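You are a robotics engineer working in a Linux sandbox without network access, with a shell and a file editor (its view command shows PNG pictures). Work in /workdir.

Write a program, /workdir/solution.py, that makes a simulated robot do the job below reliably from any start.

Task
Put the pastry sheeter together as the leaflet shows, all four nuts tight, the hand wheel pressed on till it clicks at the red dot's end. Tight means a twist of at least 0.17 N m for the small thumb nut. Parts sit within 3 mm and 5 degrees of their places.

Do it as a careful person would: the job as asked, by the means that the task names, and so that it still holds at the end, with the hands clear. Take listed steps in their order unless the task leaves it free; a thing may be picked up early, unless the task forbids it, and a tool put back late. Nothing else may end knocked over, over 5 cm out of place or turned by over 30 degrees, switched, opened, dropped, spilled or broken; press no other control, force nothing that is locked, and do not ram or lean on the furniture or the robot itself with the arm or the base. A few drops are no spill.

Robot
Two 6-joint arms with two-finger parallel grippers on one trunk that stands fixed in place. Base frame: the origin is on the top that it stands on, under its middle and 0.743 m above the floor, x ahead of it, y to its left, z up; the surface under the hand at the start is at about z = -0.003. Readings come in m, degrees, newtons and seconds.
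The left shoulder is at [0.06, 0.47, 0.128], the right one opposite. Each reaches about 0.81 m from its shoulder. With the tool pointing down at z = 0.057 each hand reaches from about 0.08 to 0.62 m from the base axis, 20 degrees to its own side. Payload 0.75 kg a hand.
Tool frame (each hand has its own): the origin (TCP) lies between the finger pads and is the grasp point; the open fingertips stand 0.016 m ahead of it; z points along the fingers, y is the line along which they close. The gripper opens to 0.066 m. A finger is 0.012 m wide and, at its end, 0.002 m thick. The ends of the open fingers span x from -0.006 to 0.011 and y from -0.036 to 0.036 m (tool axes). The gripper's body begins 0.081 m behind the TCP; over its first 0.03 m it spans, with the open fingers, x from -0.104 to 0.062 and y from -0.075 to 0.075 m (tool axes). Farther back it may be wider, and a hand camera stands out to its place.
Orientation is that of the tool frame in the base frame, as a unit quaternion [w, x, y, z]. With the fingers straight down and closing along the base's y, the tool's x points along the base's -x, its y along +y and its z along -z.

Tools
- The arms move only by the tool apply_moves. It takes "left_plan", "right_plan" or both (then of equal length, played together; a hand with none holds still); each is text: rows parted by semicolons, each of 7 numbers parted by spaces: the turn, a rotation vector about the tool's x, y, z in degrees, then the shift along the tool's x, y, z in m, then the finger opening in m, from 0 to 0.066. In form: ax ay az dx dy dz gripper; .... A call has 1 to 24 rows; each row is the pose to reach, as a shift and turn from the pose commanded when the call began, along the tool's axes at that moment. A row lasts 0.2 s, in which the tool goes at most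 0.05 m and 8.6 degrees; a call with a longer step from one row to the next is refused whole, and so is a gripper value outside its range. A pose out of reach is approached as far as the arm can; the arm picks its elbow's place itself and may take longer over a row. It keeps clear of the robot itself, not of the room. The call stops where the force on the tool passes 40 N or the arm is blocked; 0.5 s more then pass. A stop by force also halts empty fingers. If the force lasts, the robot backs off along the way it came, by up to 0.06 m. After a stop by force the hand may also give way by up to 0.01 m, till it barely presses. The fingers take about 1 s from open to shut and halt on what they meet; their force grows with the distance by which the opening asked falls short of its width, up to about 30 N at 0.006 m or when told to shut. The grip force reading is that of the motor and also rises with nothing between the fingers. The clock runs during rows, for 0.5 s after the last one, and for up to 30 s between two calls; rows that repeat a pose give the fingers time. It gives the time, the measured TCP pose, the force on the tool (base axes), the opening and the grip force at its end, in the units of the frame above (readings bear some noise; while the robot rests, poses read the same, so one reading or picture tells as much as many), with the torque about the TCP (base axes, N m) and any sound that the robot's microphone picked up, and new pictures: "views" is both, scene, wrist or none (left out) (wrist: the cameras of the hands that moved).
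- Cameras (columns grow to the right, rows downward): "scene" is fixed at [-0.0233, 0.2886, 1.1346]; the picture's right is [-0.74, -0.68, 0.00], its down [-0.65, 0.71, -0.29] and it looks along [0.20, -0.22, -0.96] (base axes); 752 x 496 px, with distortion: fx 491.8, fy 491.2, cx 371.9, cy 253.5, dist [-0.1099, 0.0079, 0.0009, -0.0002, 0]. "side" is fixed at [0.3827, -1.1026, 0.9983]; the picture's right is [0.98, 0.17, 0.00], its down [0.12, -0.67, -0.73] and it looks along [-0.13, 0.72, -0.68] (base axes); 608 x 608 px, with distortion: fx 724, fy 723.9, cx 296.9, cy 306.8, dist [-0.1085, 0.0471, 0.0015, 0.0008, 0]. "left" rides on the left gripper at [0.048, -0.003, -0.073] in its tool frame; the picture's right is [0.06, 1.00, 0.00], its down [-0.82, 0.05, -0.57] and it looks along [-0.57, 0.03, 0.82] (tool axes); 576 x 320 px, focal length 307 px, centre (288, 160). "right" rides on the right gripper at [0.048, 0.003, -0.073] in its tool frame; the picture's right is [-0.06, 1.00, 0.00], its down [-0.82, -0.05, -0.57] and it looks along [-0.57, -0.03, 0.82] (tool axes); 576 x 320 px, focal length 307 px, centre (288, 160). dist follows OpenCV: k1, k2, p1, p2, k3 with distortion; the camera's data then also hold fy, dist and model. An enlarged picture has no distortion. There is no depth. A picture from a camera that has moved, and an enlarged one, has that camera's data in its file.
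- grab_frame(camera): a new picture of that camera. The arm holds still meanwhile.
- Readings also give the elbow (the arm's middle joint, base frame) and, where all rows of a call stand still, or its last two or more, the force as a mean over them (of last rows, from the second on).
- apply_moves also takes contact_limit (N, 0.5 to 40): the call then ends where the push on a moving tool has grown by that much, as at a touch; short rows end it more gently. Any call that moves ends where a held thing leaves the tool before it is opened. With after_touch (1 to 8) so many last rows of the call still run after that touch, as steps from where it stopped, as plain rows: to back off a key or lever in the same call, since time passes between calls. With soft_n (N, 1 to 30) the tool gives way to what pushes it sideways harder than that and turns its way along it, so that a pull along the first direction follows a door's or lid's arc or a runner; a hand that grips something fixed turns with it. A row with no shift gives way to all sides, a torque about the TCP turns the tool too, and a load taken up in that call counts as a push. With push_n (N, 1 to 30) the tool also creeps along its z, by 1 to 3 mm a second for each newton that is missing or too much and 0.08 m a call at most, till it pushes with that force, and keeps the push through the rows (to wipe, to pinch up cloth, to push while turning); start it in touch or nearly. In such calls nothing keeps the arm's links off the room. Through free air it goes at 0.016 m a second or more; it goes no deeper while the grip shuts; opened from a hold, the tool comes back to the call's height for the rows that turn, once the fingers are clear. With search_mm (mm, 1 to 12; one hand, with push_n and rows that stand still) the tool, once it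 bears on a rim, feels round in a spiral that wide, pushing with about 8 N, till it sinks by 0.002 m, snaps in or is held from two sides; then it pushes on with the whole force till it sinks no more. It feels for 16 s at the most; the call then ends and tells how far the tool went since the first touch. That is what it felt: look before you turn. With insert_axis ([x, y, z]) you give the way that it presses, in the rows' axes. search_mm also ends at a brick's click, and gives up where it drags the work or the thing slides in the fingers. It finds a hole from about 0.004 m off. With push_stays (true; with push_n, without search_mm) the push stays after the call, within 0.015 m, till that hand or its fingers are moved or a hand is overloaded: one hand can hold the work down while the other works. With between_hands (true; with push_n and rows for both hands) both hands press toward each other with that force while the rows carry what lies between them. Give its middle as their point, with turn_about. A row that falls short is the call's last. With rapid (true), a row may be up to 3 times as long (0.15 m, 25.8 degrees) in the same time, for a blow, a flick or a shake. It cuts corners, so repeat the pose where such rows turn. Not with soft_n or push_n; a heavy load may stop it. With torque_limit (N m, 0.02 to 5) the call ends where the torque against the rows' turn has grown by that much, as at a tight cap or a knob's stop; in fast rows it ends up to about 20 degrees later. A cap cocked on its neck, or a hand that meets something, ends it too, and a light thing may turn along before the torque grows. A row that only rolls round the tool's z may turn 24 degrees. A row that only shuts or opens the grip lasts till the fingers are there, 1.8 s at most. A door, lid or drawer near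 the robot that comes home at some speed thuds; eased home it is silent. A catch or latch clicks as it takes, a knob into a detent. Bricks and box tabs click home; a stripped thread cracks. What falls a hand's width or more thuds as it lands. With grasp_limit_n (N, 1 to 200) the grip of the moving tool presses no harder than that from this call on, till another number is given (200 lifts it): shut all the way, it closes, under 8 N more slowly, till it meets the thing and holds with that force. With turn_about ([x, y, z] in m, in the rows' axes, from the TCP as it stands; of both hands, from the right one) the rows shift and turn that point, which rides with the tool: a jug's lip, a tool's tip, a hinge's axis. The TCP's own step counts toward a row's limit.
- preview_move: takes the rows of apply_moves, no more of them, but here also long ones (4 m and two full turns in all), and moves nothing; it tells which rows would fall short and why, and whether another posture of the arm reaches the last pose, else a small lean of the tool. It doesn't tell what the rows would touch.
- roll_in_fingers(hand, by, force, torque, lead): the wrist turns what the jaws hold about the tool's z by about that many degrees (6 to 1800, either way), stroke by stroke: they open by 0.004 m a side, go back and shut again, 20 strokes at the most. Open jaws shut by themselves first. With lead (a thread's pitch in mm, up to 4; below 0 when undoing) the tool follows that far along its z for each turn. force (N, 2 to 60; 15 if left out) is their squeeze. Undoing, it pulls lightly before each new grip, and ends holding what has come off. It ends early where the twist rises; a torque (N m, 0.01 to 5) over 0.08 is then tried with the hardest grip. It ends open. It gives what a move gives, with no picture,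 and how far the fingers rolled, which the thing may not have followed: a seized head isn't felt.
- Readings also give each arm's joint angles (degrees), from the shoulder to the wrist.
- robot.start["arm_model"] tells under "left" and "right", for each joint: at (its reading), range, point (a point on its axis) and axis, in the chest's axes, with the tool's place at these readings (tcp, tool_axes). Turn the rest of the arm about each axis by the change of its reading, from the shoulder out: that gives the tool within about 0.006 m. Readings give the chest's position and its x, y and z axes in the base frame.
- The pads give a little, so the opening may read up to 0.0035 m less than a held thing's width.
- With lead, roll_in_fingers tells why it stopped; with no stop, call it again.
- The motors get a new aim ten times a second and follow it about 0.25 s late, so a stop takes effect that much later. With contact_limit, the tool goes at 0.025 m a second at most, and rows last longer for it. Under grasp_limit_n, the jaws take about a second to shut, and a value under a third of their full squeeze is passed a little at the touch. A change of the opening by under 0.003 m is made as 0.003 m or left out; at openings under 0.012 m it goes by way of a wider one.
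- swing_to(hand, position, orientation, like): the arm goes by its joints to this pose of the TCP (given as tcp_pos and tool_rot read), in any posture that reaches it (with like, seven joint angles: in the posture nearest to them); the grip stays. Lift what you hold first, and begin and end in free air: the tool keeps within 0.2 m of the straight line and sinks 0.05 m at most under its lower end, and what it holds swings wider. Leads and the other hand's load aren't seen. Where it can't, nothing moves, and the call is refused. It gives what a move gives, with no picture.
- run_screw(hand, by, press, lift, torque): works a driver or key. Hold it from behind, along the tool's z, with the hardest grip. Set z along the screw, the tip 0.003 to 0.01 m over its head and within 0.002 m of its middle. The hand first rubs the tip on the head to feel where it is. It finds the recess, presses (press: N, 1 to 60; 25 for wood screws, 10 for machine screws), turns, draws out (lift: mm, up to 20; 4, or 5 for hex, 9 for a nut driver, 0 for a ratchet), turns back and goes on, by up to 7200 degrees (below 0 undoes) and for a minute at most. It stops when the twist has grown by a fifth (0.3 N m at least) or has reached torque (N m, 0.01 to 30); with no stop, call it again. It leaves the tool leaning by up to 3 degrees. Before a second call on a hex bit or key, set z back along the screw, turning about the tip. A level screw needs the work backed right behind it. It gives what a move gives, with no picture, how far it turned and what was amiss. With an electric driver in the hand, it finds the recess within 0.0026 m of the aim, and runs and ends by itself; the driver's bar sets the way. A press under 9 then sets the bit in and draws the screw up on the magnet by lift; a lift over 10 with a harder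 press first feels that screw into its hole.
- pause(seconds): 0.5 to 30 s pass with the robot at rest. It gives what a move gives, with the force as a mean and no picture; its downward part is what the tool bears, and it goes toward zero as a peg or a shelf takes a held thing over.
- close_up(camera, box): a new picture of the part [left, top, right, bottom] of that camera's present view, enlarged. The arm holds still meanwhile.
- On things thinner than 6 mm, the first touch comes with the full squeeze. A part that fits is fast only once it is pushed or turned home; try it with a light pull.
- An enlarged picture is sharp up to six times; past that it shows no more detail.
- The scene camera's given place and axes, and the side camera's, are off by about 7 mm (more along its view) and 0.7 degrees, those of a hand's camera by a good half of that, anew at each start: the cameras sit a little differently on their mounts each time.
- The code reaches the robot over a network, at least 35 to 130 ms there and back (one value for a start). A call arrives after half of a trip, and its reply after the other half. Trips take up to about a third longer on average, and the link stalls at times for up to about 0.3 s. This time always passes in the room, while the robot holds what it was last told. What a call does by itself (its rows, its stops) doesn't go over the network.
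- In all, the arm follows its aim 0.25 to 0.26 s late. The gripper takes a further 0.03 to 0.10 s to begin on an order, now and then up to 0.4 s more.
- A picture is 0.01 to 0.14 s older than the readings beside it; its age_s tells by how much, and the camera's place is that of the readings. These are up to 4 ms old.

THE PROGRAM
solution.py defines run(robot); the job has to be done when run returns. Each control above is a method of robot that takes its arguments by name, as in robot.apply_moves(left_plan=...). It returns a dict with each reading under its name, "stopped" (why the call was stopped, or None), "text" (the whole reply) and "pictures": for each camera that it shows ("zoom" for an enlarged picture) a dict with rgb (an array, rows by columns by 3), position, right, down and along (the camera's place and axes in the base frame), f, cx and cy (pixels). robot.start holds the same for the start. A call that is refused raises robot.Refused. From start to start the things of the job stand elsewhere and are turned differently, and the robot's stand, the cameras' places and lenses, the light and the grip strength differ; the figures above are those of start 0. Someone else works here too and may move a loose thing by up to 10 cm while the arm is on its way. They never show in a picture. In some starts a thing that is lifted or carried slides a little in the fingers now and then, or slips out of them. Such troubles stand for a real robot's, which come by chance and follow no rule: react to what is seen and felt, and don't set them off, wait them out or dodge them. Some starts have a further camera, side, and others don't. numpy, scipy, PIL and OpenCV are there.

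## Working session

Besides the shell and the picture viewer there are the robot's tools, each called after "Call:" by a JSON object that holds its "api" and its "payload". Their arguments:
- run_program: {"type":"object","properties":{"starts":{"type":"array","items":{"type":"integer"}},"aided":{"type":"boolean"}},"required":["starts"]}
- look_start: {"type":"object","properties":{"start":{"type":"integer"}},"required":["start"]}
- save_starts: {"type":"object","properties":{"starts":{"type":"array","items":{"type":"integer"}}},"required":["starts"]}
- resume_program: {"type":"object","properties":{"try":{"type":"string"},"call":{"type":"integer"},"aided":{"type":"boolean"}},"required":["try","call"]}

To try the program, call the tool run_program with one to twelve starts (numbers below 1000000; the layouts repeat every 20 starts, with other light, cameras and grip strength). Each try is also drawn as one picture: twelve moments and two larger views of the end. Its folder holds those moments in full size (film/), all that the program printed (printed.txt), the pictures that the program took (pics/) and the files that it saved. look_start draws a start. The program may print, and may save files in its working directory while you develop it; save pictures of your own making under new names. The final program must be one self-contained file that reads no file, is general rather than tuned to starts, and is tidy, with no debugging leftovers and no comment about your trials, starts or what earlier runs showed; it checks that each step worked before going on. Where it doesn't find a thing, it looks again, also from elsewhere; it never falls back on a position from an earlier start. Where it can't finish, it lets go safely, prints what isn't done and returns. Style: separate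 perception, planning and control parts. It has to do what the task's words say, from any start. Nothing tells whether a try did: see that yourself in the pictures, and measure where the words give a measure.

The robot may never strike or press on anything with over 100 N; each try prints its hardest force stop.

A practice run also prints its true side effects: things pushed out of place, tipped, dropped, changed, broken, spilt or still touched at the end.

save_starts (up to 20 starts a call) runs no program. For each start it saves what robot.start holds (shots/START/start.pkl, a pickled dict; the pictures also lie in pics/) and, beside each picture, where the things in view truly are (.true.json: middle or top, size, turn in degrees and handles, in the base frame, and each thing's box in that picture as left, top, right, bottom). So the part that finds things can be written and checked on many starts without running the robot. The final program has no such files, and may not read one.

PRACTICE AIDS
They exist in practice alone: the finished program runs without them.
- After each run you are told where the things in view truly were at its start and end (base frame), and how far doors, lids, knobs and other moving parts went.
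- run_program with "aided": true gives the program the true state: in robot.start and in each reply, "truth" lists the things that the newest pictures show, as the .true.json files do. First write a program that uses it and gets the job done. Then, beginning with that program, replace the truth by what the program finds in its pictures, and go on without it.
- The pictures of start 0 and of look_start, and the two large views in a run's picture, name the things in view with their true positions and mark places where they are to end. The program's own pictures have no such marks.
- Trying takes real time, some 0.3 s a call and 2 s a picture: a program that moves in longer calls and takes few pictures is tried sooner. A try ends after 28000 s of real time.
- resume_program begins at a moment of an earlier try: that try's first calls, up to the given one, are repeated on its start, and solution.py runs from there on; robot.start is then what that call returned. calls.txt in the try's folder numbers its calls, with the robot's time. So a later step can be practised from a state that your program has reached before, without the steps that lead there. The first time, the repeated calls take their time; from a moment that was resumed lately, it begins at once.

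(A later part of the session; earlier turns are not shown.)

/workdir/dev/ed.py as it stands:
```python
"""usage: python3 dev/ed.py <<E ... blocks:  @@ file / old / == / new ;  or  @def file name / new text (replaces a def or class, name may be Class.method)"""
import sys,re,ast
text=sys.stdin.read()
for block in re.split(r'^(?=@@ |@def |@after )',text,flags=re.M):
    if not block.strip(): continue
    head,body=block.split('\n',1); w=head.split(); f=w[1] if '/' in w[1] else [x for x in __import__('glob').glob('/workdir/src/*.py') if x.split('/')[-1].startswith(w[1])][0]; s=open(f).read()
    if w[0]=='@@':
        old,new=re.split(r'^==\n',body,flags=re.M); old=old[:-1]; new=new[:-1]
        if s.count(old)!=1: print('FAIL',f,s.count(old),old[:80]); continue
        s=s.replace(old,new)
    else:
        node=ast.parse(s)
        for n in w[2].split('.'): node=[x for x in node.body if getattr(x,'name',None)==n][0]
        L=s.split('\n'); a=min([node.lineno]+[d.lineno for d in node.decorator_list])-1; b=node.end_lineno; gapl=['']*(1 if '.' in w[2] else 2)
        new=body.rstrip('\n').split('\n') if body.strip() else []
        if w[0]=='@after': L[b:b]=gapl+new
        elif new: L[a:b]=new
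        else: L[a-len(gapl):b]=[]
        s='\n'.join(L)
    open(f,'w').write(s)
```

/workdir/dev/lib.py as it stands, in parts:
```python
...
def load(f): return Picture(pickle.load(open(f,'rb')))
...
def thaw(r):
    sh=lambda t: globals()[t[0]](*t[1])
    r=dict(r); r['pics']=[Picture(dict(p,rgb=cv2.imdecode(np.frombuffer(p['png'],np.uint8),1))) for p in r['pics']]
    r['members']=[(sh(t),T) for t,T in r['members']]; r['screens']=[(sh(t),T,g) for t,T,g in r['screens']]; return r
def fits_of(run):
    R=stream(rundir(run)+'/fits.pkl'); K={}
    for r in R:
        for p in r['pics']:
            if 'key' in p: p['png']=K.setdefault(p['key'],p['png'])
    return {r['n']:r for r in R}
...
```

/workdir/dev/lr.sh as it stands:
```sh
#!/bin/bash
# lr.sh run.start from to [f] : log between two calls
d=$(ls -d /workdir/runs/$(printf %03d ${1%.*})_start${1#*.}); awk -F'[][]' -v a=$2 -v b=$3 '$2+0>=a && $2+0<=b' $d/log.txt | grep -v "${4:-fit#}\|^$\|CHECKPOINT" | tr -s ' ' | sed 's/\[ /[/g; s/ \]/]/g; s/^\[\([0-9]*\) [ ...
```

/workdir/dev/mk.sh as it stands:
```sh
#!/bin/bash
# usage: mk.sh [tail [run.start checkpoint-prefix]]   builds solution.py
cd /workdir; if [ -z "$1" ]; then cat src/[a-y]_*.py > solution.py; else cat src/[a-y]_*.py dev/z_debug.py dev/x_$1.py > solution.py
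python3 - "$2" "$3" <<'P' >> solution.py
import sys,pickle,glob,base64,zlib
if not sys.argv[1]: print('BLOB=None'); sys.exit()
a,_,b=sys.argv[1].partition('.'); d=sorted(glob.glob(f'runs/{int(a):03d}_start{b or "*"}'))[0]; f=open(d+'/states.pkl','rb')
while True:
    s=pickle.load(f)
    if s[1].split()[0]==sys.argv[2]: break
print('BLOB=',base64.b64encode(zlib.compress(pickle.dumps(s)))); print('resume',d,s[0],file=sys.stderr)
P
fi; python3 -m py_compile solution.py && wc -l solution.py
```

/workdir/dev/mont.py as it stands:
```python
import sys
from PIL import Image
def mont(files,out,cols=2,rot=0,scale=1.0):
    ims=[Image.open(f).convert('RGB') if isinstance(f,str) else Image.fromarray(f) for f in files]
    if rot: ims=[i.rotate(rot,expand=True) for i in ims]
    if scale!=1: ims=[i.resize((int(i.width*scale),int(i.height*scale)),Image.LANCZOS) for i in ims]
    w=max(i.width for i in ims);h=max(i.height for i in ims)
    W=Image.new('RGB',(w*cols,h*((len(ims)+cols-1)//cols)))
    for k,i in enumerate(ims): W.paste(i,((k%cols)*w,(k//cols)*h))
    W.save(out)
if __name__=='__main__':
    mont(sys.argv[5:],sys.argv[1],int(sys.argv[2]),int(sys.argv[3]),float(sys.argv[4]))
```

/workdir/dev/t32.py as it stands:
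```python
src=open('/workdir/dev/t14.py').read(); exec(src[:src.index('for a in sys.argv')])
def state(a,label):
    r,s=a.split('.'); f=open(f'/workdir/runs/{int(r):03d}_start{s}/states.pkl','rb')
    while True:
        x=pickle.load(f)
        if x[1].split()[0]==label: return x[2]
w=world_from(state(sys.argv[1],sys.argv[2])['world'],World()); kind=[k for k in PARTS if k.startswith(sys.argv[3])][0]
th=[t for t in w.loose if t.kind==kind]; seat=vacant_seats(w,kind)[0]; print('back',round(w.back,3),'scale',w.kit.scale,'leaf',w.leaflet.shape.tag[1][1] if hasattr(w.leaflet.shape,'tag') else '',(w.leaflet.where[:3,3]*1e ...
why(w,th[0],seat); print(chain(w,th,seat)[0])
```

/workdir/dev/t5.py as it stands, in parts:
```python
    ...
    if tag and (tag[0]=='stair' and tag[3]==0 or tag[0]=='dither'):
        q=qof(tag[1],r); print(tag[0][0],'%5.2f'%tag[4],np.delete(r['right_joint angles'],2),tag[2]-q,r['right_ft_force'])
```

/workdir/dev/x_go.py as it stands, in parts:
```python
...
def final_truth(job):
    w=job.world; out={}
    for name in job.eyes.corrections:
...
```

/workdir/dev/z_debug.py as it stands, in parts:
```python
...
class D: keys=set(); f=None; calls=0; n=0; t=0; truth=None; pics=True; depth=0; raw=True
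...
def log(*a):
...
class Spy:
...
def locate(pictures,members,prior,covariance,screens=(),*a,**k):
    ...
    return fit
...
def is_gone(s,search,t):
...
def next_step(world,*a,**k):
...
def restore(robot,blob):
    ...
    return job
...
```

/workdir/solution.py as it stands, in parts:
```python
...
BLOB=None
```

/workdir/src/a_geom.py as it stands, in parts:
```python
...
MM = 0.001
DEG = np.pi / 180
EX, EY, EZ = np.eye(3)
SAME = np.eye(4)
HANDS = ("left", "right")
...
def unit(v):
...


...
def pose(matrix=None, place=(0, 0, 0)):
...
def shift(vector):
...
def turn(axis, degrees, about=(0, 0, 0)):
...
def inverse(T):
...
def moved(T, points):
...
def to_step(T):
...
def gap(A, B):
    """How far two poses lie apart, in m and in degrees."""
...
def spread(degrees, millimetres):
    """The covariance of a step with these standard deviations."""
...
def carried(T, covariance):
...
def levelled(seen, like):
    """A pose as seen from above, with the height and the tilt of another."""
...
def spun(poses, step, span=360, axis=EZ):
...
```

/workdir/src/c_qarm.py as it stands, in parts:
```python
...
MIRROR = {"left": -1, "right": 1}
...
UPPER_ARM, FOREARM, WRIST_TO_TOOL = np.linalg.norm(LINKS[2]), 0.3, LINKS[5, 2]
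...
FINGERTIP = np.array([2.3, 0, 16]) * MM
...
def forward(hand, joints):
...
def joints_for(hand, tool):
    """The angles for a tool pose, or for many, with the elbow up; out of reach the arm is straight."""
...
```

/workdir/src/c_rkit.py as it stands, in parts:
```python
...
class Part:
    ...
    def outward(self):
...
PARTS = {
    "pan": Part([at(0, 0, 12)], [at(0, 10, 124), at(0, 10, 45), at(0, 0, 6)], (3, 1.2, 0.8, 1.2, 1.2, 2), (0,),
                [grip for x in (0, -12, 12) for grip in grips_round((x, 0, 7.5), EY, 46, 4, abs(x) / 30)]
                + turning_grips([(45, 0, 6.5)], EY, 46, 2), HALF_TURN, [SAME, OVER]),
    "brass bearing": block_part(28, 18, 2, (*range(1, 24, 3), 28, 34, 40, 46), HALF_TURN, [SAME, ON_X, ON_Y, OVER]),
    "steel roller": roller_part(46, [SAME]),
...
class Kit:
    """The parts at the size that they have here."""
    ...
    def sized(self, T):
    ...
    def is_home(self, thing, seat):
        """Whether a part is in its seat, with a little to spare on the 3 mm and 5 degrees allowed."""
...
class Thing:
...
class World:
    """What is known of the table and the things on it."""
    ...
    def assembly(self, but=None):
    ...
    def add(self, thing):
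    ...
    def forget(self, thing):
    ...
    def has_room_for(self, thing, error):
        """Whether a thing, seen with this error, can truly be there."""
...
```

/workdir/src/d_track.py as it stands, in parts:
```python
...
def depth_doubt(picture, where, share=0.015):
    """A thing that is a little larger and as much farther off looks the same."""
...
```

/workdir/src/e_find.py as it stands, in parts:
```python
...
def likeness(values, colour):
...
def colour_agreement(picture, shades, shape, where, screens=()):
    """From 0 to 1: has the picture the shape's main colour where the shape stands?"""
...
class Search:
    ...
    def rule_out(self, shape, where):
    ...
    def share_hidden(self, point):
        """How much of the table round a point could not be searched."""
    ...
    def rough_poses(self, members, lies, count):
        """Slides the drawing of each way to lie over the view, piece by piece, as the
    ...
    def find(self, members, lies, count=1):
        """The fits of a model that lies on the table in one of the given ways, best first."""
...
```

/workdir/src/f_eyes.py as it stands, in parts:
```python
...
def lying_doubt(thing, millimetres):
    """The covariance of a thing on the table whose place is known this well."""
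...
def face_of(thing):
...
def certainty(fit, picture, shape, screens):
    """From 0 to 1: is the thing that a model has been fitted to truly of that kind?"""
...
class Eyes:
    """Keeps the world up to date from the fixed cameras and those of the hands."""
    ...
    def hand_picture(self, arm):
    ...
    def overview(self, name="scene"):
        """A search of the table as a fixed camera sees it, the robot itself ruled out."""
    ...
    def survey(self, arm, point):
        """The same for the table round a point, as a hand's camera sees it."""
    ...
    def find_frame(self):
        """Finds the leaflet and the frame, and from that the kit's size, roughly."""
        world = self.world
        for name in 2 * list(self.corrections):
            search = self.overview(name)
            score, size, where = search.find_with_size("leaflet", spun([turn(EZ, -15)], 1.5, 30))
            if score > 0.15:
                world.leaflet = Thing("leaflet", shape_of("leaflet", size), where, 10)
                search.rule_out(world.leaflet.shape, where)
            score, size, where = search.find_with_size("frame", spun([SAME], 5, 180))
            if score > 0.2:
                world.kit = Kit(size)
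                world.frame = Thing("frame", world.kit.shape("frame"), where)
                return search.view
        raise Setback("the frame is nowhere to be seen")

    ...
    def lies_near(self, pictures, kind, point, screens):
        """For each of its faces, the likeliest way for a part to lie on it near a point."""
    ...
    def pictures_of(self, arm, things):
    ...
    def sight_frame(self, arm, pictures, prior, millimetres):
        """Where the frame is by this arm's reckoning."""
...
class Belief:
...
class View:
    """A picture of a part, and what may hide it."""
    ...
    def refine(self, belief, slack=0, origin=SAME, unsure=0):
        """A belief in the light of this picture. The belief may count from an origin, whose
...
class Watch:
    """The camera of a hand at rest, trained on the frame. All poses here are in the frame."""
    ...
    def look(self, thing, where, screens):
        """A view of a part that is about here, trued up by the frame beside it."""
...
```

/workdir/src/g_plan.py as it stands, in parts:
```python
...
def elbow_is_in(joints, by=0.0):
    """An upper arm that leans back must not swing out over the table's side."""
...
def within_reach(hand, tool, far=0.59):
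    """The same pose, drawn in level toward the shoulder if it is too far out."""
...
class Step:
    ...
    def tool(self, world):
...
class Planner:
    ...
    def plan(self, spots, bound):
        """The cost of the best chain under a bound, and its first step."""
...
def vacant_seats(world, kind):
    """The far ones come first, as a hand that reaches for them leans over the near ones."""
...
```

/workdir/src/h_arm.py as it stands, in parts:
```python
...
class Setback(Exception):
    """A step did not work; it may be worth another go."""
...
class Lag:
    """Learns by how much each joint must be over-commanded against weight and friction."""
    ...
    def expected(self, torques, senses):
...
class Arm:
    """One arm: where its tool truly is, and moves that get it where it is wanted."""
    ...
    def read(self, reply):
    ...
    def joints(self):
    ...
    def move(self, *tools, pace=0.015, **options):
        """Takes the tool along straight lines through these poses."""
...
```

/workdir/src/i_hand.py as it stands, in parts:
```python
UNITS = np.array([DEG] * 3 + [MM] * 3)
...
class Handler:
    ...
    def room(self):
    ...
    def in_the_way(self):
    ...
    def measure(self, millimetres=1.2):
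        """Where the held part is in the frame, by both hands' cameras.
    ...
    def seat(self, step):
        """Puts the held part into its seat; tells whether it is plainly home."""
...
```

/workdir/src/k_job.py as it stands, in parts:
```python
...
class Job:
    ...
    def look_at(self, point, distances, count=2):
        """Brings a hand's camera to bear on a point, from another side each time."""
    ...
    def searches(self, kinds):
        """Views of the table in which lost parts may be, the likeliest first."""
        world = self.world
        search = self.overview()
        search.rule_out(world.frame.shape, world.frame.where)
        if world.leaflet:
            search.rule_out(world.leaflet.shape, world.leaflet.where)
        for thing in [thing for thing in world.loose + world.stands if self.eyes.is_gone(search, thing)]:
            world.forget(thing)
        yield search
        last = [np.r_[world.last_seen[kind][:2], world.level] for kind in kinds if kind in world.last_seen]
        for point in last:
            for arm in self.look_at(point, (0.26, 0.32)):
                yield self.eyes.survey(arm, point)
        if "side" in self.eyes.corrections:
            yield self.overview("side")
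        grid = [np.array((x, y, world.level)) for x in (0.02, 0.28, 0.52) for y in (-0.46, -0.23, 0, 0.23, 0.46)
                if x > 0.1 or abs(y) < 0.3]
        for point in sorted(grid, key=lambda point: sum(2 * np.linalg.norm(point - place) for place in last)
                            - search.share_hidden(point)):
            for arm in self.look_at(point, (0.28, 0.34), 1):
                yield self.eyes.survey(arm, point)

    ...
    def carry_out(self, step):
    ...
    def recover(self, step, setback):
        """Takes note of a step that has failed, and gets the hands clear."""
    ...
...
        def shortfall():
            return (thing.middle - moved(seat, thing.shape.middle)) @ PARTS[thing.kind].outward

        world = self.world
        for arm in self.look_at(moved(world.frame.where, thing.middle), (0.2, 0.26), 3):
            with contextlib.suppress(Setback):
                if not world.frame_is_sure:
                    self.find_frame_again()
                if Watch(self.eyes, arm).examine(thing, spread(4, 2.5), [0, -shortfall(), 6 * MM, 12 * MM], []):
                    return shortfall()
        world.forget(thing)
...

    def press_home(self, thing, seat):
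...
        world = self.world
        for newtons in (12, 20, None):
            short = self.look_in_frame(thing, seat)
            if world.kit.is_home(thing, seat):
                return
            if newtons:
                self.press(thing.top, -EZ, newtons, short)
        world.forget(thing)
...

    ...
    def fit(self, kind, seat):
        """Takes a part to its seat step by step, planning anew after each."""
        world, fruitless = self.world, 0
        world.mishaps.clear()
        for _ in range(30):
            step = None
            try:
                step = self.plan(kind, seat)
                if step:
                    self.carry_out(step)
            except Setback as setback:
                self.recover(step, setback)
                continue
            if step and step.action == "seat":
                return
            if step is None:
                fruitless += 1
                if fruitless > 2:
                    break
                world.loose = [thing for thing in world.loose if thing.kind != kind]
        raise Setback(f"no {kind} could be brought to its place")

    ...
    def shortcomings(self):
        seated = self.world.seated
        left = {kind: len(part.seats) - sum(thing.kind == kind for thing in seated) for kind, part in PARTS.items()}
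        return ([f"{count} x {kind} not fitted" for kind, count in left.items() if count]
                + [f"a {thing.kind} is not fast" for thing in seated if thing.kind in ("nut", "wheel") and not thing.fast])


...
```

View /workdir/dev/m.png

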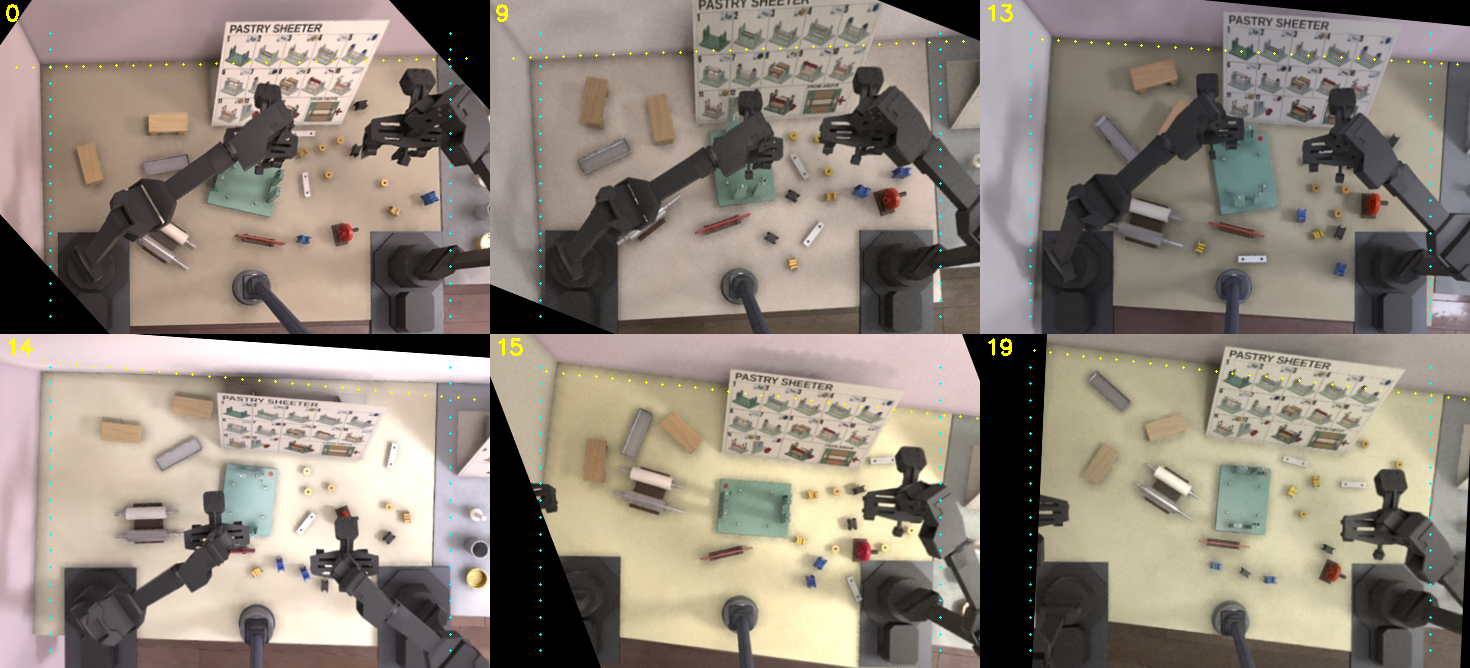

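```bash
cd /workdir; python3 dev/ed.py <<'E'
@@ c_rkit
        self.level, self.back = -0.005, 0.6     # the table's top, and how far ahead it is known to be free
==
        self.level = -0.005     # of the table's top
        self.outward, self.extent = np.array([EX, EY, -EY]), np.array([0.6, 0.555, 0.555])     # known to be free of walls
@@ c_rkit
        self.mishaps = []       # tool poses at which a step has failed
==
        self.mishaps = []       # tool poses at which a step has failed
        self.doubted = []       # places where what seemed the wanted part could not be picked up
@@ c_rkit
        self.back = max(self.back, moved(thing.where, thing.shape.points)[:, 0].max() + 0.015)
==
        farthest = (moved(thing.where, thing.shape.points) @ self.outward.T).max(0)
        self.extent = np.maximum(self.extent, farthest + (0.015, 0.04, 0.04))
@@ g_plan
        self.level, self.back, self.bodies = world.level, world.back, []
==
        self.level, self.outward, self.extent, self.bodies = world.level, world.outward, world.extent, []
@@ g_plan
            least = min(least, self.back - points[:, 0].max(), 0.6 - np.abs(points[:, 1]).max(),
==
            least = min(least, (self.extent - (self.outward @ points.T).max(1)).min(),
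@def g_plan elbow_is_in
def arm_has_room(joints, less=0.0):
    """The upper arm must not lean back over the table's side, nor the forearm come near the camera mast."""
    waist, shoulder, bend = (joints[..., index, None] * DEG for index in range(3))
    along = FOREARM * np.array([0.5, 0.75, 1])
    out = 0.3 * np.sin(shoulder) + 0.06 * np.cos(shoulder) + along * np.sin(shoulder + bend)
    up = 0.3 * np.cos(shoulder) - 0.06 * np.sin(shoulder) + along * np.cos(shoulder + bend)
    from_mast = np.hypot(0.09 + out * np.cos(waist) + 0.28 * up, 0.47 - out * np.sin(waist))
    return ((from_mast > 0.11 - less) & (-0.3 * np.sin(shoulder) * np.sin(waist) < 0.06 + less)).all(-1)
@@ g_plan
(spare >= 7) & elbow_is_in(joints), cost
==
(spare >= 7) & arm_has_room(joints), cost
@@ g_plan
        return elbow_is_in(joints, -0.015) and
==
        return arm_has_room(joints, 0.01) and
@def g_plan backed_off
def backed_off(hand, tool, far):
    return within_reach(hand, shift(far * unit(EZ - tool[:3, 2])) @ tool, 0.596 if far > 0.02 else 0.602)
@@ k_job
            self.world.back = leaflet.where[0, 3] + 0.19
==
            self.world.outward[0] = leaflet.where[:3, 0]
            self.world.extent[0] = leaflet.where[:3, 0] @ leaflet.where[:3, 3] + 0.195
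@@ k_job
    return shift((0.22, -0.47 * MIRROR[hand], 0.25))
==
    return shift((0.22, -0.455 * MIRROR[hand], 0.25))
@@ i_hand
        for back, play, tries in ((0.035, 2.0, 2), (0.012, 2.5, 2), (0, 1.1, 4)):
            for _ in range(tries):
                arm.move(short_of(seen @ grip.tool, back), pace=0.006)
==
        for back, plays in ((0.035, (2, 2)), (0.012, (2.5, 2.5)), (0, (1.2, 1.6, 2, 2.5, 3, 3.5))):
            for play in plays:
                arm.move(short_of(seen @ grip.tool, back), pace=0.006)
@def e_find Search.presence
    def presence(self, colour, cell, reach):
        """For each cell of pixels, whether there is something of this colour within so many cells."""
        shades = cv2.blur(self.shades, (3, 3))[cell // 2::cell, cell // 2::cell]
        like = likeness(shades, colour) * ~self.taken[cell // 2::cell, cell // 2::cell]
        like = cv2.dilate(like, np.ones((2 * reach + 1,) * 2, np.uint8))
        return (like > 0.08) * like ** 0.12
@@ e_find
self.presence(shape.colours[0], cell), steps)
==
self.presence(shape.colours[0], cell, 12 if shape.radius > LARGE else 2), steps)
@@ e_find
        shape, fits = members[0][0], []
        for where in self.rough_poses(members, lies, 5 + 5 * count):
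            doubt = carried(pose(where[:3, :3].T), spread((1, 1, 5), 4)) + depth_doubt(self.view, where)
            reaches = (12, 6, 3, 2) if shape.radius > 0.12 else (6, 4, 3, 2)
==
        shape, fits = members[0][0], []
        reaches, covers = ((12, 6, 3, 2), members[1:]) if shape.radius > LARGE else ((6, 4, 3, 2), [])
        for where in self.rough_poses(members, lies, 5 + 5 * count):
            doubt = carried(pose(where[:3, :3].T), spread((1, 1, 5), 4)) + depth_doubt(self.view, where)
@@ e_find
                fit.score *= colour_agreement(self.view, self.shades, shape, fit.where)
==
                fit.score *= colour_agreement(self.view, self.shades, shape, fit.where,
                                              [(cover, fit.where @ T, 0.0) for cover, T in covers])
@@ e_find
class Search:
==
LARGE = 0.12    # the frame and the leaflet have a greater radius than this, the parts a smaller one


class Search:
@def f_eyes Eyes.recognise
    def recognise(self, arms, thing):
        """The same for a part on the table, which may lie on any of its faces. One view will do
        for a part that plainly lies as usual; else two must agree."""
        merits, certainties, best = {}, {}, None
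        for count, arm in enumerate(arms):
            wide, close, screens = self.pictures_of(arm, [thing])
            if not best or max(certainties[best]) < 0.2:
                options = self.lies_near([wide, close], thing.kind, thing.middle, screens) + [replace(thing)]
                merits = {option: 0.04 * (face_of(option) == 0) for option in options}
                certainties = {option: [] for option in options}
            for option in merits:
                fit = locate([close], [(option.shape, SAME)], option.where, lying_doubt(option, option.doubt), screens)
                option.where, option.doubt = levelled(fit.where, option.where), 2.0
                sure = certainty(fit, wide, option.shape, screens) * self.world.has_room_for(option, 5 * MM)
                merits[option] += 0.75 * fit.score + 0.25 * fit.closure + 0.2 * np.log(fit.count + 1) - (sure < 0.2)
                certainties[option].append(sure)
            best = max(merits, key=merits.get)
            is_plain = face_of(best) == 0 and min(certainties[best]) > 0.45 and all(
                merits[best] > merit + 0.12 for option, merit in merits.items() if face_of(option))
            ayes = sum(sure > 0.3 for sure in certainties[best])
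            if is_plain or ayes > 1:
                return [best]
            if count and not ayes:
                break
        return []
@@ f_eyes
        if fit.score < 0.25:
            self.world.frame_is_sure = False
==
        if fit.score < FRAME_SEEN:
            self.world.frame_is_sure = False
@@ f_eyes
def turning_step(shape):
==
FRAME_SEEN = 0.33   # the least score of a true fit of the frame in a hand's camera


def turning_step(shape):
@def f_eyes Watch.examine
    def examine(self, thing, beliefs, screens):
        """Tries some beliefs of where a part sits; tells whether it is seen as one of them has it."""
        view = self.look(thing, thing.where, screens)
        best = max((view.refine(belief, belief.doubt) for belief in beliefs), key=lambda belief: belief.score)
        if best.score > 0.27:
            thing.where = best.where
        return best.score > 0.27
@after f_eyes Belief
def seat_beliefs(kind, place, farthest):
    """A part is taken to be in its place unless a picture speaks clearly for its having stuck on the way."""
    spin = spread((15 * (kind == "wheel"), 0, 0), 0)
    return [Belief(place, spread(0.7, 0.6) + spin)] + [
        Belief(shift(far * PARTS[kind].outward) @ place, spread(3, 1.5) + spin, -0.12)
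        for far in np.arange(4 * MM, farthest + 6 * MM, 5 * MM)]
@@ i_hand
        shorts = np.arange(0, step.drop + 6 * MM, 5 * MM)
        return (self.watch.examine(thing, spread(1.5, (1, 1.5, 2)), shorts, self.in_the_way())
==
        return (self.watch.examine(thing, seat_beliefs(thing.kind, seat, step.drop), self.in_the_way())
@@ i_hand
        self.watch.examine(nut, spread(0.5, (0.3, 0.3, 1.5)), [0], self.in_the_way())
==
        self.watch.examine(nut, [Belief(nut.where, spread(0.5, (0.4, 0.4, 1.8)))], self.in_the_way())
@@ k_job
for hand, arm in self.arms.items()
                   for T in itertools.islice(viewpoints
==
for hand, arm in self.arms.items() if not arm.held
                   for T in itertools.islice(viewpoints
@@ k_job
        arms = self.look_at(np.mean([thing.middle for thing in things], 0), distances)
==
        arms = self.look_at(np.mean([thing.middle for thing in things], 0), distances, 3)
@def k_job Job.searches
    def searches(self, kinds):
        """Views of the table in which lost parts may be, the likeliest first."""
        world = self.world
        last = [np.r_[world.last_seen[kind][:2], world.level] for kind in kinds if kind in world.last_seen]
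        near = (self.eyes.survey(arm, point) for point in last for arm in self.look_at(point, (0.26, 0.32), 3))
        yield from itertools.islice(near, 1)
        search = self.overview()
        search.rule_out(world.frame.shape, world.frame.where)
        if world.leaflet:
            search.rule_out(world.leaflet.shape, world.leaflet.where)
        for thing in [thing for thing in world.loose + world.stands if self.eyes.is_gone(search, thing)]:
            world.forget(thing)
        yield search
        yield from near
        if "side" in self.eyes.corrections:
            yield self.overview("side")
        grid = [np.array((x, y, world.level)) for x in (0.02, 0.28, 0.52) for y in (-0.46, -0.23, 0, 0.23, 0.46)
                if x > 0.1 or abs(y) < 0.3]
        for point in sorted(grid, key=lambda point: sum(2 * np.linalg.norm(point - place) for place in last)
                            - search.share_hidden(point)):
            for arm in self.look_at(point, (0.28, 0.34), 1):
                yield self.eyes.survey(arm, point)
@@ k_job
{kind: [] for kind in PARTS}
==
{kind: list(self.world.doubted) for kind in PARTS}
@def k_job Job.find_frame_again
    def frame_guesses(self):
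        world, last = self.world, self.world.frame.where
        yield last
        lie = pose(last[:3, :3], (0, 0, last[2, 3] - world.level))
        for name in self.eyes.corrections:
            for fit in self.overview(name).find(world.assembly(), spun([turn(EZ, -60) @ lie], 3, 120))[:2]:
                yield levelled(fit.where, last)

    def find_frame_again(self):
        """Tries one guess after another till two views of a hand's camera bear it out."""
        eyes, frame, last = self.eyes, self.world.frame, self.world.frame.where
        for frame.where in self.frame_guesses():
            ayes = 0
            for arm in self.look_at(frame.middle, (0.3, 0.36), 3):
                fit = eyes.sight_frame(arm, [eyes.hand_picture(arm)], frame.where, 2.5 if ayes else 6)
                if fit.score > FRAME_SEEN:
                    frame.where, ayes = levelled(fit.where, frame.where), ayes + 1
                if ayes > 1:
                    self.world.frame_is_sure = True
                    return
        frame.where = last
        raise Setback("the frame is nowhere to be seen")
@@ k_job
(step.thing, step.where)
==
(step.thing, step.where @ step.twin)
@def k_job Job.look_in_frame
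    def look_in_frame(self, thing, seat):
        """Looks afresh where a part sits; gives by how much it is short of its seat."""
        world, part = self.world, PARTS[thing.kind]
        beliefs = seat_beliefs(thing.kind, seat, (part.drops[-1] + 10) * MM)
        for arm in self.look_at(moved(world.frame.where, thing.middle), (0.2, 0.26), 4):
            try:
                if Watch(self.eyes, arm).examine(thing, beliefs, []):
                    return (thing.middle - moved(seat, thing.shape.middle)) @ part.outward
            except Setback:
                self.find_frame_again()
        world.forget(thing)
        raise Setback(f"the {thing.kind} is not in its place")
@@ k_job
        world.forget(thing)
        world.add(replace(thing, where=world.frame.where @ thing.where))
        raise Setback(f"the {thing.kind} does not sit as it should")
==
        where = world.frame.where @ thing.where
        if next_step(world, [(thing, where)], min(map(world.kit.sized, PARTS[thing.kind].seats),
                                                  key=lambda T: gap(T, seat)[0])):
            world.forget(thing)
            world.add(replace(thing, where=where))
            raise Setback(f"the {thing.kind} does not sit as it should")
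@@ k_job
        """Presses down a part that has stuck. If that does not help, it counts as loose again."""
==
        """Presses down a part that has stuck. If that does not help, it is to be taken out again."""
@def k_job Job.fit
    def fit(self, kind, seat):
        """Takes a part to its seat step by step, planning anew after each."""
        world, fruitless, failed = self.world, 0, []
        world.mishaps, world.doubted = [], []
        for _ in range(40):
            step = None
            try:
                step = self.plan(kind, seat)
                if step:
                    self.carry_out(step)
            except Setback as setback:
                self.recover(step, setback)
                if step and step.action == "pick up":
                    failed.append(step.thing)
                    world.doubt([thing for thing in world.loose if failed.count(thing) > 2])
                continue
            if step and step.action == "seat":
                return
            if step is None:
                fruitless, unreachable = fruitless + 1, [thing for thing in world.loose if thing.kind == kind]
                if fruitless > 3:
                    break
                world.doubted *= bool(unreachable)
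                world.doubt(unreachable)
        raise Setback(f"no {kind} could be brought to its place")
@after c_rkit World.forget
    def doubt(self, things):
        """These may have been mistaken for parts; the next search passes over them."""
        for thing in things:
            self.forget(thing)
            self.doubted.append(thing.middle)
@@ k_job
                + [f"a {thing.kind} is not fast" for thing in seated if thing.kind in ("nut", "wheel") and not thing.fast])
==
                + [f"a {thing.kind} is not fast" for thing in seated if thing.kind in ("nut", "wheel") and not thing.fast]
                + [f"a {thing.kind} does not sit right" for thing in seated if not any(
                    self.world.kit.is_home(thing, self.world.kit.sized(seat)) for seat in PARTS[thing.kind].seats)])
@@ dev/z_debug.py
dict(back=w.back,
==
dict(walls=(w.outward,w.extent),
@@ dev/z_debug.py
w.back=s.get('back',.7);
==
w.outward,w.extent=s.get('walls') or (np.array([s['leaflet'][2][:3,0],EY,-EY]),np.array([s['leaflet'][2][:3,0]@s['leaflet'][2][:3,3]+.195,.56,.6]));
@@ dev/lib.py
w.back=s.get('back',.7);
==
w.outward,w.extent=s.get('walls') or (np.array([s['leaflet'][2][:3,0],EY,-EY]),np.array([s['leaflet'][2][:3,0]@s['leaflet'][2][:3,3]+.195,.56,.6]));
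@@ dev/z_debug.py
log('   >',n,' | '.join(extra)[:400])
==
log('   >',n,' | '.join(extra)[:400],*([np.round(r[h+'_joint angles']) for h in HANDS] if re.search('leant|reach|blocked',r['text']) else []))
@@ dev/t14.py
w.back=max(w.back,T[0,3]+.19)
==
w.outward[0]=T[:3,0]; w.extent[0]=T[:3,0]@T[:3,3]+.195
@@ dev/t14.py
(room.back-P[:,0].max(),'back'),(.6-np.abs(P[:,1]).max(),'side')
==
*zip(room.extent-(P@room.outward.T).max(0),('back','left','right'))
@@ dev/t32.py
round(w.back,3)
==
w.extent
E
cat >> dev/z_debug.py <<'E'
_follow,_learn=Arm.follow,Lag.learn
def follow(s,path,touching=False,**o):
    a=s.joints; D.lag=None; r=_follow(s,path,touching,**o)
    if D.lag:
        with open('moves.pkl','ab') as f: pickle.dump((D.calls,s.hand,a,path[-1],s.joints,len(path),s.force,*D.lag),f)
    return r
def learn(s,t,se,l): D.lag=(t,se,l,s.expected(t,se)); _learn(s,t,se,l)
Arm.follow,Lag.learn=follow,learn
E
python3 -c "
import pickle; print([k for k in pickle.load(open('shots/0/start.pkl','rb')) if 'joint' in k])"; python3 dev/t32.py 44.34 10 boa; grep -h CHECKPOINT runs/044_start{28,33}/log.txt | grep " 18 "; head -20 dev/lib.py | cut -c1-200
```

```text
['left_joint angles', 'right_joint angles']
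back [0.72 0.56 0.6 ] scale 0.974 leaf  [ 514. -104.   -9.] -4.9
    board [653. 188.] PICK 6 24fixtu-l36 24fixtu-l36 24fixtu-l25 20back-l48 | SEAT [383.  72.] -7 29 2white-l12 2white-l12 2white-l14 2white-l14
L25_25L0>0
[1388 2198s] CHECKPOINT 1388 18 nut
[1694 2587s] CHECKPOINT 1694 18 nut
import glob, pickle, json, sys, time, os
for _f in sorted(glob.glob('/workdir/src/[a-y]_*.py')):
    exec(compile(open(_f).read(), _f, 'exec'))
from PIL import Image
sys.path.insert(0,'/workdir/dev')
from mont import mont
np.set_printoptions(precision=2, suppress=True, linewidth=170)
def overlay(pic, groups, screens=(), up=2, img=None):
    im = cv2.resize(pic.rgb, None, fx=up, fy=up, interpolation=cv2.INTER_CUBIC) if img is None else img
    for members, where in groups:
        p,t,rim = visible_edges(pic, members, where, screens)
        px,n = drawn(pic, where, p, t)
        for a,b,r in zip(px,n,rim):
            d=b[::-1]*(1,-1)*0.8
            cv2.line(im, tuple(((a*up-0.5-d)*16).astype(int)), tuple(((a*up-0.5+d)*16).astype(int)), (255,0,255) if r else (0,255,255), 1, cv2.LINE_AA, 4)
    return im
def show(T): 
    s=to_step(T); return np.r_[s[:3]/DEG, s[3:]/MM]
def load(f): return Picture(pickle.load(open(f,'rb')))
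def readlog(run):
```

```bash
cd /workdir; cat > dev/x_wheel.py <<'E'
def press(self, direction, newtons, farthest):
    h=D.job.handlers[self.hand]; R=h.frame[:3,:3].T; seat=D.job.world.kit.sized(PARTS['wheel'].seats[0])
    start, aim, self.clicks = self.tool, self.joints, 0
    for i in range(25):
        gone = (self.tool - start)[:3, 3] @ direction
        if i%2==0 or self.clicks:
            w=to_step(inverse(seat)@h.measure()@inverse(h.twin))/UNITS
            log('  P tool',(R@(self.tool-start)[:3,3]/MM).round(1),'aim',(R@(forward(self.hand,aim)-start)[:3,3]/MM).round(0),'F',(R@self.force).round(0),'wheel',w.round(1),'tip',(moved(inverse(self.hold),FINGERTIP)/MM).round(1))
        if self.clicks or gone > farthest or -self.force @ direction > 34:
            return
        aim = aim + joints_for(self.hand, shift((gone + 4 * MM) * direction) @ start) - self.joints
        if self.follow([aim], touching=True):
            return
Arm.press=press
def run(robot):
    robot=Spy(robot)
    try:
        job=D.job=restore(robot,BLOB); job.click_on=lambda *a:None
        job.fit('wheel',vacant_seats(job.world,'wheel')[0]); final_truth(job)
    except Exception: log('CRASH',traceback.format_exc())
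E
dev/mk.sh wheel 44.28 18
cat > dev/t33.py <<'E'
exec(open('/workdir/dev/lib.py').read())
import collections; R=collections.defaultdict(list)
for s in range(28,36):
    F=fits_of(f'44.{s}'); L=open(f'runs/044_start{s}/log.txt').read()
    for c,kind in re.findall(r'\[(\d+) \d+s\]  SEATED ([a-z ]+) \[',L):
        if kind in ('nut','wheel'): continue
        n=int(re.search(rf'\[{c} \d+s\]    fit#(\d+)',L)[1]); r=thaw(F[n]); sh=r['members'][0][0]; kit=Kit(F[n]['members'][0][0][1][1]); v=View(r['pics'][0],sh,r['screens']); o=''
        for d in (0,4,9):
            place=shift(-d*MM*PARTS[kind].outward)@r['prior']
            B=[v.refine(b,b.doubt) for b in seat_beliefs(kind,place,.008)]; b=max(B,key=lambda b:b.score)
            o+=('+' if b.score>.27 and kit.is_home(Thing(kind,sh,b.where),place) else '-')+('%d'%(100*B[0].score) if d==0 else '')
        R[kind].append(o)
for k,v in R.items(): print(k,*v)
E
(python3 dev/t33.py > /tmp/t33.txt 2>&1; for s in 0 1 2 3 4 5 6 7 8 9 10 11 12 13 14 15 16 17 18 19; do python3 dev/t14.py $s; done > /tmp/t14.txt 2>&1) > /dev/null 2>&1 &
sleep 1
```

```text
3177 solution.pyresume runs/044_start28 1388
```

Call:
{"api": "resume_program", "payload": {"try": "044_start28", "call": 1388, "aided": true}}

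```text
start 28: the program ran to its end; ended at 2278 s after 96 calls; force stops 0; side effects: none; picture: runs/045_start28/film.png
truly, at the start (base frame, m): sheeter frame middle [0.371, -0.029, 0.063], turned -13.0 degrees; flour pan middle [0.373, 0.246, 0.003], turned -61.0 degrees; brass bearing middle [0.19, -0.52, 0.006], turned -58.0 degrees; brass bearing middle [0.394, -0.279, 0.006], turned -30.0 degrees; blue gap block middle [0.139, -0.157, 0.016], turned 169.0 degrees; blue gap block middle [0.024, -0.086, 0.016], turned 11.0 degrees; black bearing middle [0.249, -0.163, 0.009], turned -142.0 degrees; black bearing middle [0.426, -0.21, 0.009], turned -9.0 degrees; steel drive roller middle [0.155, 0.233, 0.021], turned 169.0 degrees; white upper roller middle [0.226, 0.23, 0.021], turned 169.0 degrees; clamp bar middle [0.288, -0.315, 0.001], turned -72.0 degrees; feed board middle [0.563, 0.269, 0.022], turned 36.0 degrees; clamp bar middle [0.484, -0.467, 0.001], turned 116.0 degrees; feed board middle [0.402, 0.427, 0.022], turned -56.0 degrees; finger guard middle [0.185, -0.035, 0.021], turned -93.0 degrees; small thumb nut middle [0.378, -0.212, 0.005], turned -100.0 degrees
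truly, at the end (base frame, m): sheeter frame middle [0.371, -0.029, 0.063], turned -13.0 degrees; flour pan middle [0.371, -0.028, 0.017], turned -13.0 degrees; brass bearing middle [0.285, -0.01, 0.036], turned -13.0 degrees; brass bearing middle [0.456, -0.049, 0.036], turned -13.0 degrees; blue gap block middle [0.457, -0.049, 0.066], turned 167.0 degrees; blue gap block middle [0.285, -0.01, 0.066], turned 167.0 degrees; black bearing middle [0.285, -0.009, 0.098], turned -13.0 degrees; black bearing middle [0.456, -0.049, 0.098], turned -13.0 degrees; steel drive roller middle [0.38, -0.031, 0.045], turned -103.0 degrees; white upper roller middle [0.372, -0.03, 0.085], turned -103.0 degrees; clamp bar middle [0.456, -0.048, 0.117], turned 168.0 degrees; feed board middle [0.381, 0.02, 0.037], turned -13.0 degrees; clamp bar middle [0.285, -0.01, 0.117], turned 167.0 degrees; feed board middle [0.359, -0.078, 0.037], turned 167.0 degrees; finger guard middle [0.364, -0.061, 0.093], turned -13.0 degrees; small thumb nut middle [0.292, 0.017, 0.13], turned 23.0 degrees
```

```bash
cd /workdir; dev/lr.sh 45.28 1430 1500 | cut -c1-170; cat /tmp/t33.txt /tmp/t14.txt | grep -v MB
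```

```text
1432 z=47 err [1.6 -.3 -1.1 4.9 -1.4 4.5] F [6 2 -1] slip [-1.6 .3 -3.7] 
1435 z=47 err [.1 -0 -.2 -.4 .2 2.5] F [-4 -3 -1] slip [-1.5 .4 -3.9] 
1438 z=47 err [.1 -.3 .1 .3 .3 2.4] F [-1 -1 0] slip [-1.5 .5 -3.9] 
1441 z=47 err [-.1 -.2 0 0 -.3 .4] F [0 -1 0] slip [-1.5 .6 -3.9] 
1444 z=47 err [-.5 -.4 -.8 2.8 -1.8 -.1] F [6 2 -2] slip [-1.3 .5 -4] 
1447 z=47 err [-.4 -.2 -.4 1.7 -1.1 -.8] F [6 3 -2] slip [-1.2 .6 -4.2] 
1449 P tool [0 0 0] aim [0 0 0] F [5 4 -2] wheel [-.5 -.3 -.7 3.7 -1.2 -.9] tip [19.4 .9 1.3]
1453 P tool [-2.3 -2.5 .2] aim [-8 1 -0] F [5 3 -2] wheel [.9 -.7 -1.5 2.4 -2.9 -.6] tip [19.8 .3 11.4]
1457 P tool [-2.4 -2.3 .2] aim [-16 6 -1] F [2 -2 -1] wheel [.6 -.8 -1.7 2 -3 -.4] tip [19.4 .4 1.7]
1461 P tool [-2.7 -2.3 0] aim [-24 10 -1] F [10 3 -1] wheel [.4 -1.1 -1.6 1.8 -3.2 -.7] tip [19.2 .4 1.5]
1465 P tool [-3.1 -2.1 1] aim [-32 14 -2] F [12 3 -3] wheel [.6 -1.4 -.9 1.5 -3.1 .2] tip [18.9 .4 1.1]
1469 P tool [-4.5 -2.1 1.3] aim [-41 18 -5] F [9 -1 3] wheel [2.1 -3.6 -3.4 1 -1.2 .4] tip [17.8 -.1 9.8]
1473 P tool [-4.5 -1.9 1] aim [-49 21 -7] F [12 -3 6] wheel [1.7 -3.9 -3.1 1 -1.3 .2] tip [17.6 -0 9.4]
1477 P tool [-4.9 -1.2 .6] aim [-57 23 -9] F [14 -0 7] wheel [1.6 -3.8 -3.3 .6 -1.1 -0] tip [17.5 .1 9.2]
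1479 > apply_moves heard: snap
1481 P tool [-5.8 -1.4 .4] aim [-65 25 -10] F [18 1 6] wheel [1.9 -2.7 -2.8 .2 -1 -.1] tip [17.9 -.2 1.1]
1484 SEATED wheel [0 0 0 0 0 0] s=.57 ok=1 
1484 CRASH Traceback (most recent call last):
pan +52-- +55+- +45-- +65-- +47-- +53+- +62-- +47--
brass bearing +53-- +63-- +43+- +64-- +48-- +56-- +58-- +55-- +47-- +49-- +52-- +61-- +56-- +38--
steel roller +52-- +45+- +47-- +45+- +51-- +61-- +56--
blue block +58-- +51-- +46-- +41-- +59-- +60-- +52-- +54-- +44+- +55-- +57+- +54++ +58-- +36++
white roller +59-- +64-- +61-- +66-- +62-- +62-- +68--
black bearing +71-- +69-- +64-- +66-- +70-- +69-- +65-- +65-- +71-- +68-- +70-- +74-- +68-- +59--
board +61-- +77+- +76+- +69-- +69-- +82-- +61-- +66+- +55+- +76+- +78-- +71--
guard -52-- +81-- +38-- +68-- +34--
bar +71-- +70-- +74-- +82-- +78-- +79-- +84-- +74-- +68--
    bar [ 461. -159.] PICK 112 -10leafl-r0 -10leafl-r0 -10leafl-r0 -10leafl-r0 | SEAT [322.  97.] 77 112 9black-l0 9black-l0 9black-l0 9black-l0
0 bar:NONE whe:R45H37>10(8s)
1 nut:R15>15/135
2 nut:R0_0L0>0(5s) nut:R0_0L0>0(5s)
3 nut:R30>30/75 nut:R0_0L30>30/95(5s) nut:R15>15/105
4 whe:R45H52>10(6s)
5 
6 nut:R0_0L22>22/115(5s) nut:R0_0L15>15/135 nut:R15>15/95
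7 
8 nut:R30>30/85 nut:R15>15/105 nut:R15>15/135
9 nut:R22>22/85 nut:R0_0L22>22/85(7s) whe:R55_40R10H45>30(10s)
    nut [ 171. -350.] PICK 217 -5wheel-r8 -9fixtu-r45 -9wheel-r15 -9wheel-r53 | SEAT [364.  63.] -93 99 5bar-l0 5bar-l0 5bar-l0 5bar-l8
10 nut:NONE
11 nut:R22>22/95
12 nut:R15>15/135 whe:R62>10
13 gua:L45H34>23 nut:R23_23L22>22/75(8s) nut:R23_23R22>22/95(6s) nut:R23>23/85 whe:R30H45>45
14 nut:R30>30/95 nut:R0_0L22>23/95(6s) nut:R22>22/95 whe:R15H45H45>45(4s)
15 nut:R22>22/105 whe:R30H45>10(8s)
16 
17 nut:R23>23/95 nut:R15>15/135
18 nut:R22>23/95 nut:R15>15/125 whe:R45H52>10(7s)
19 nut:R22>22/85 nut:R15>15/115
```

```bash
cd /workdir; tail -4 runs/045_start28/log.txt | cut -c1-150; dev/lr.sh 44.33 1801 2260 | cut -c1-120 | grep -v "NO$" | tail -22;  grep "fit#" runs/044_start33/log.txt | grep -E "^\[(1895|2134|2203|220[4-9]|2229|2228|2230) " | awk '{print $1,$3,$5}' | tr '\n' ' '
```

```text
    job.fit('wheel',vacant_seats(job.world,'wheel')[0]); final_truth(job)
                                                         ^^^^^^^^^^^
NameError: name 'final_truth' is not defined

1892 IDENT wheel [242 -414] face 1 [242 -414] 
1892 PLAN pick up: wheel right lean 17 drop 0 span 0 at [.24 -.41 .04] .5s
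1895 SETBACK the wheel is not where it was
1954 PLAN None .0s
1996 IDENT wheel [474 -29] face 8 [472 -31] 
1996 PLAN pick up: wheel left lean 45 drop 0 span 0 at [.48 -.03 .03] 1.1s
2006 SETBACK the wheel is not where it was
2088 PLAN None .0s
2114 IDENT wheel [476 -24] face 8 [472 -32] 
2114 PLAN pick up: wheel left lean 60 drop 0 span 0 at [.48 -.03 .03] 1.7s
2134 SETBACK the hand does not get to the wheel
2137 PLAN pick up: wheel right lean 30 drop 0 span 0 at [.48 -.03 .03] 1.9s
2157 SETBACK the hand does not get to the wheel
2160 PLAN pick up: wheel left lean 45 drop 0 span 0 at [.48 -.03 .03] 1.9s
2180 SETBACK the hand does not get to the wheel
2183 PLAN pick up: wheel right lean 30 drop 0 span 0 at [.48 -.03 .03] 2.4s
2206 PICKED wheel w=11.8/12.3 off [-1.2 5.6 -.6 -3.2 -.5 1.4]
2206 PLAN take over: wheel left lean 57 drop 0 span 0 at [.24 -.1 .2] 1.6s
2231 SETBACK the fingers did not close on the wheel as they should
2233 PLAN take over: wheel left lean 57 drop 0 span 0 at [.16 0 .14] 1.6s
2253 SETBACK the fingers did not close on the wheel as they should
2255 PLAN take over: wheel left lean 57 drop 0 span 0 at [.32 -.1 .2] 1.5s
[1895 fit#1463 s=0.28/0.08 [2134 fit#1545 s=0.38/0.30 [2203 fit#1572 s=0.43/0.35 [2206 fit#1573 s=0.40/0.12 [2209 fit#1574 s=0.43/0.24 [2229 fit#1583 s=0.32/0.25 
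```

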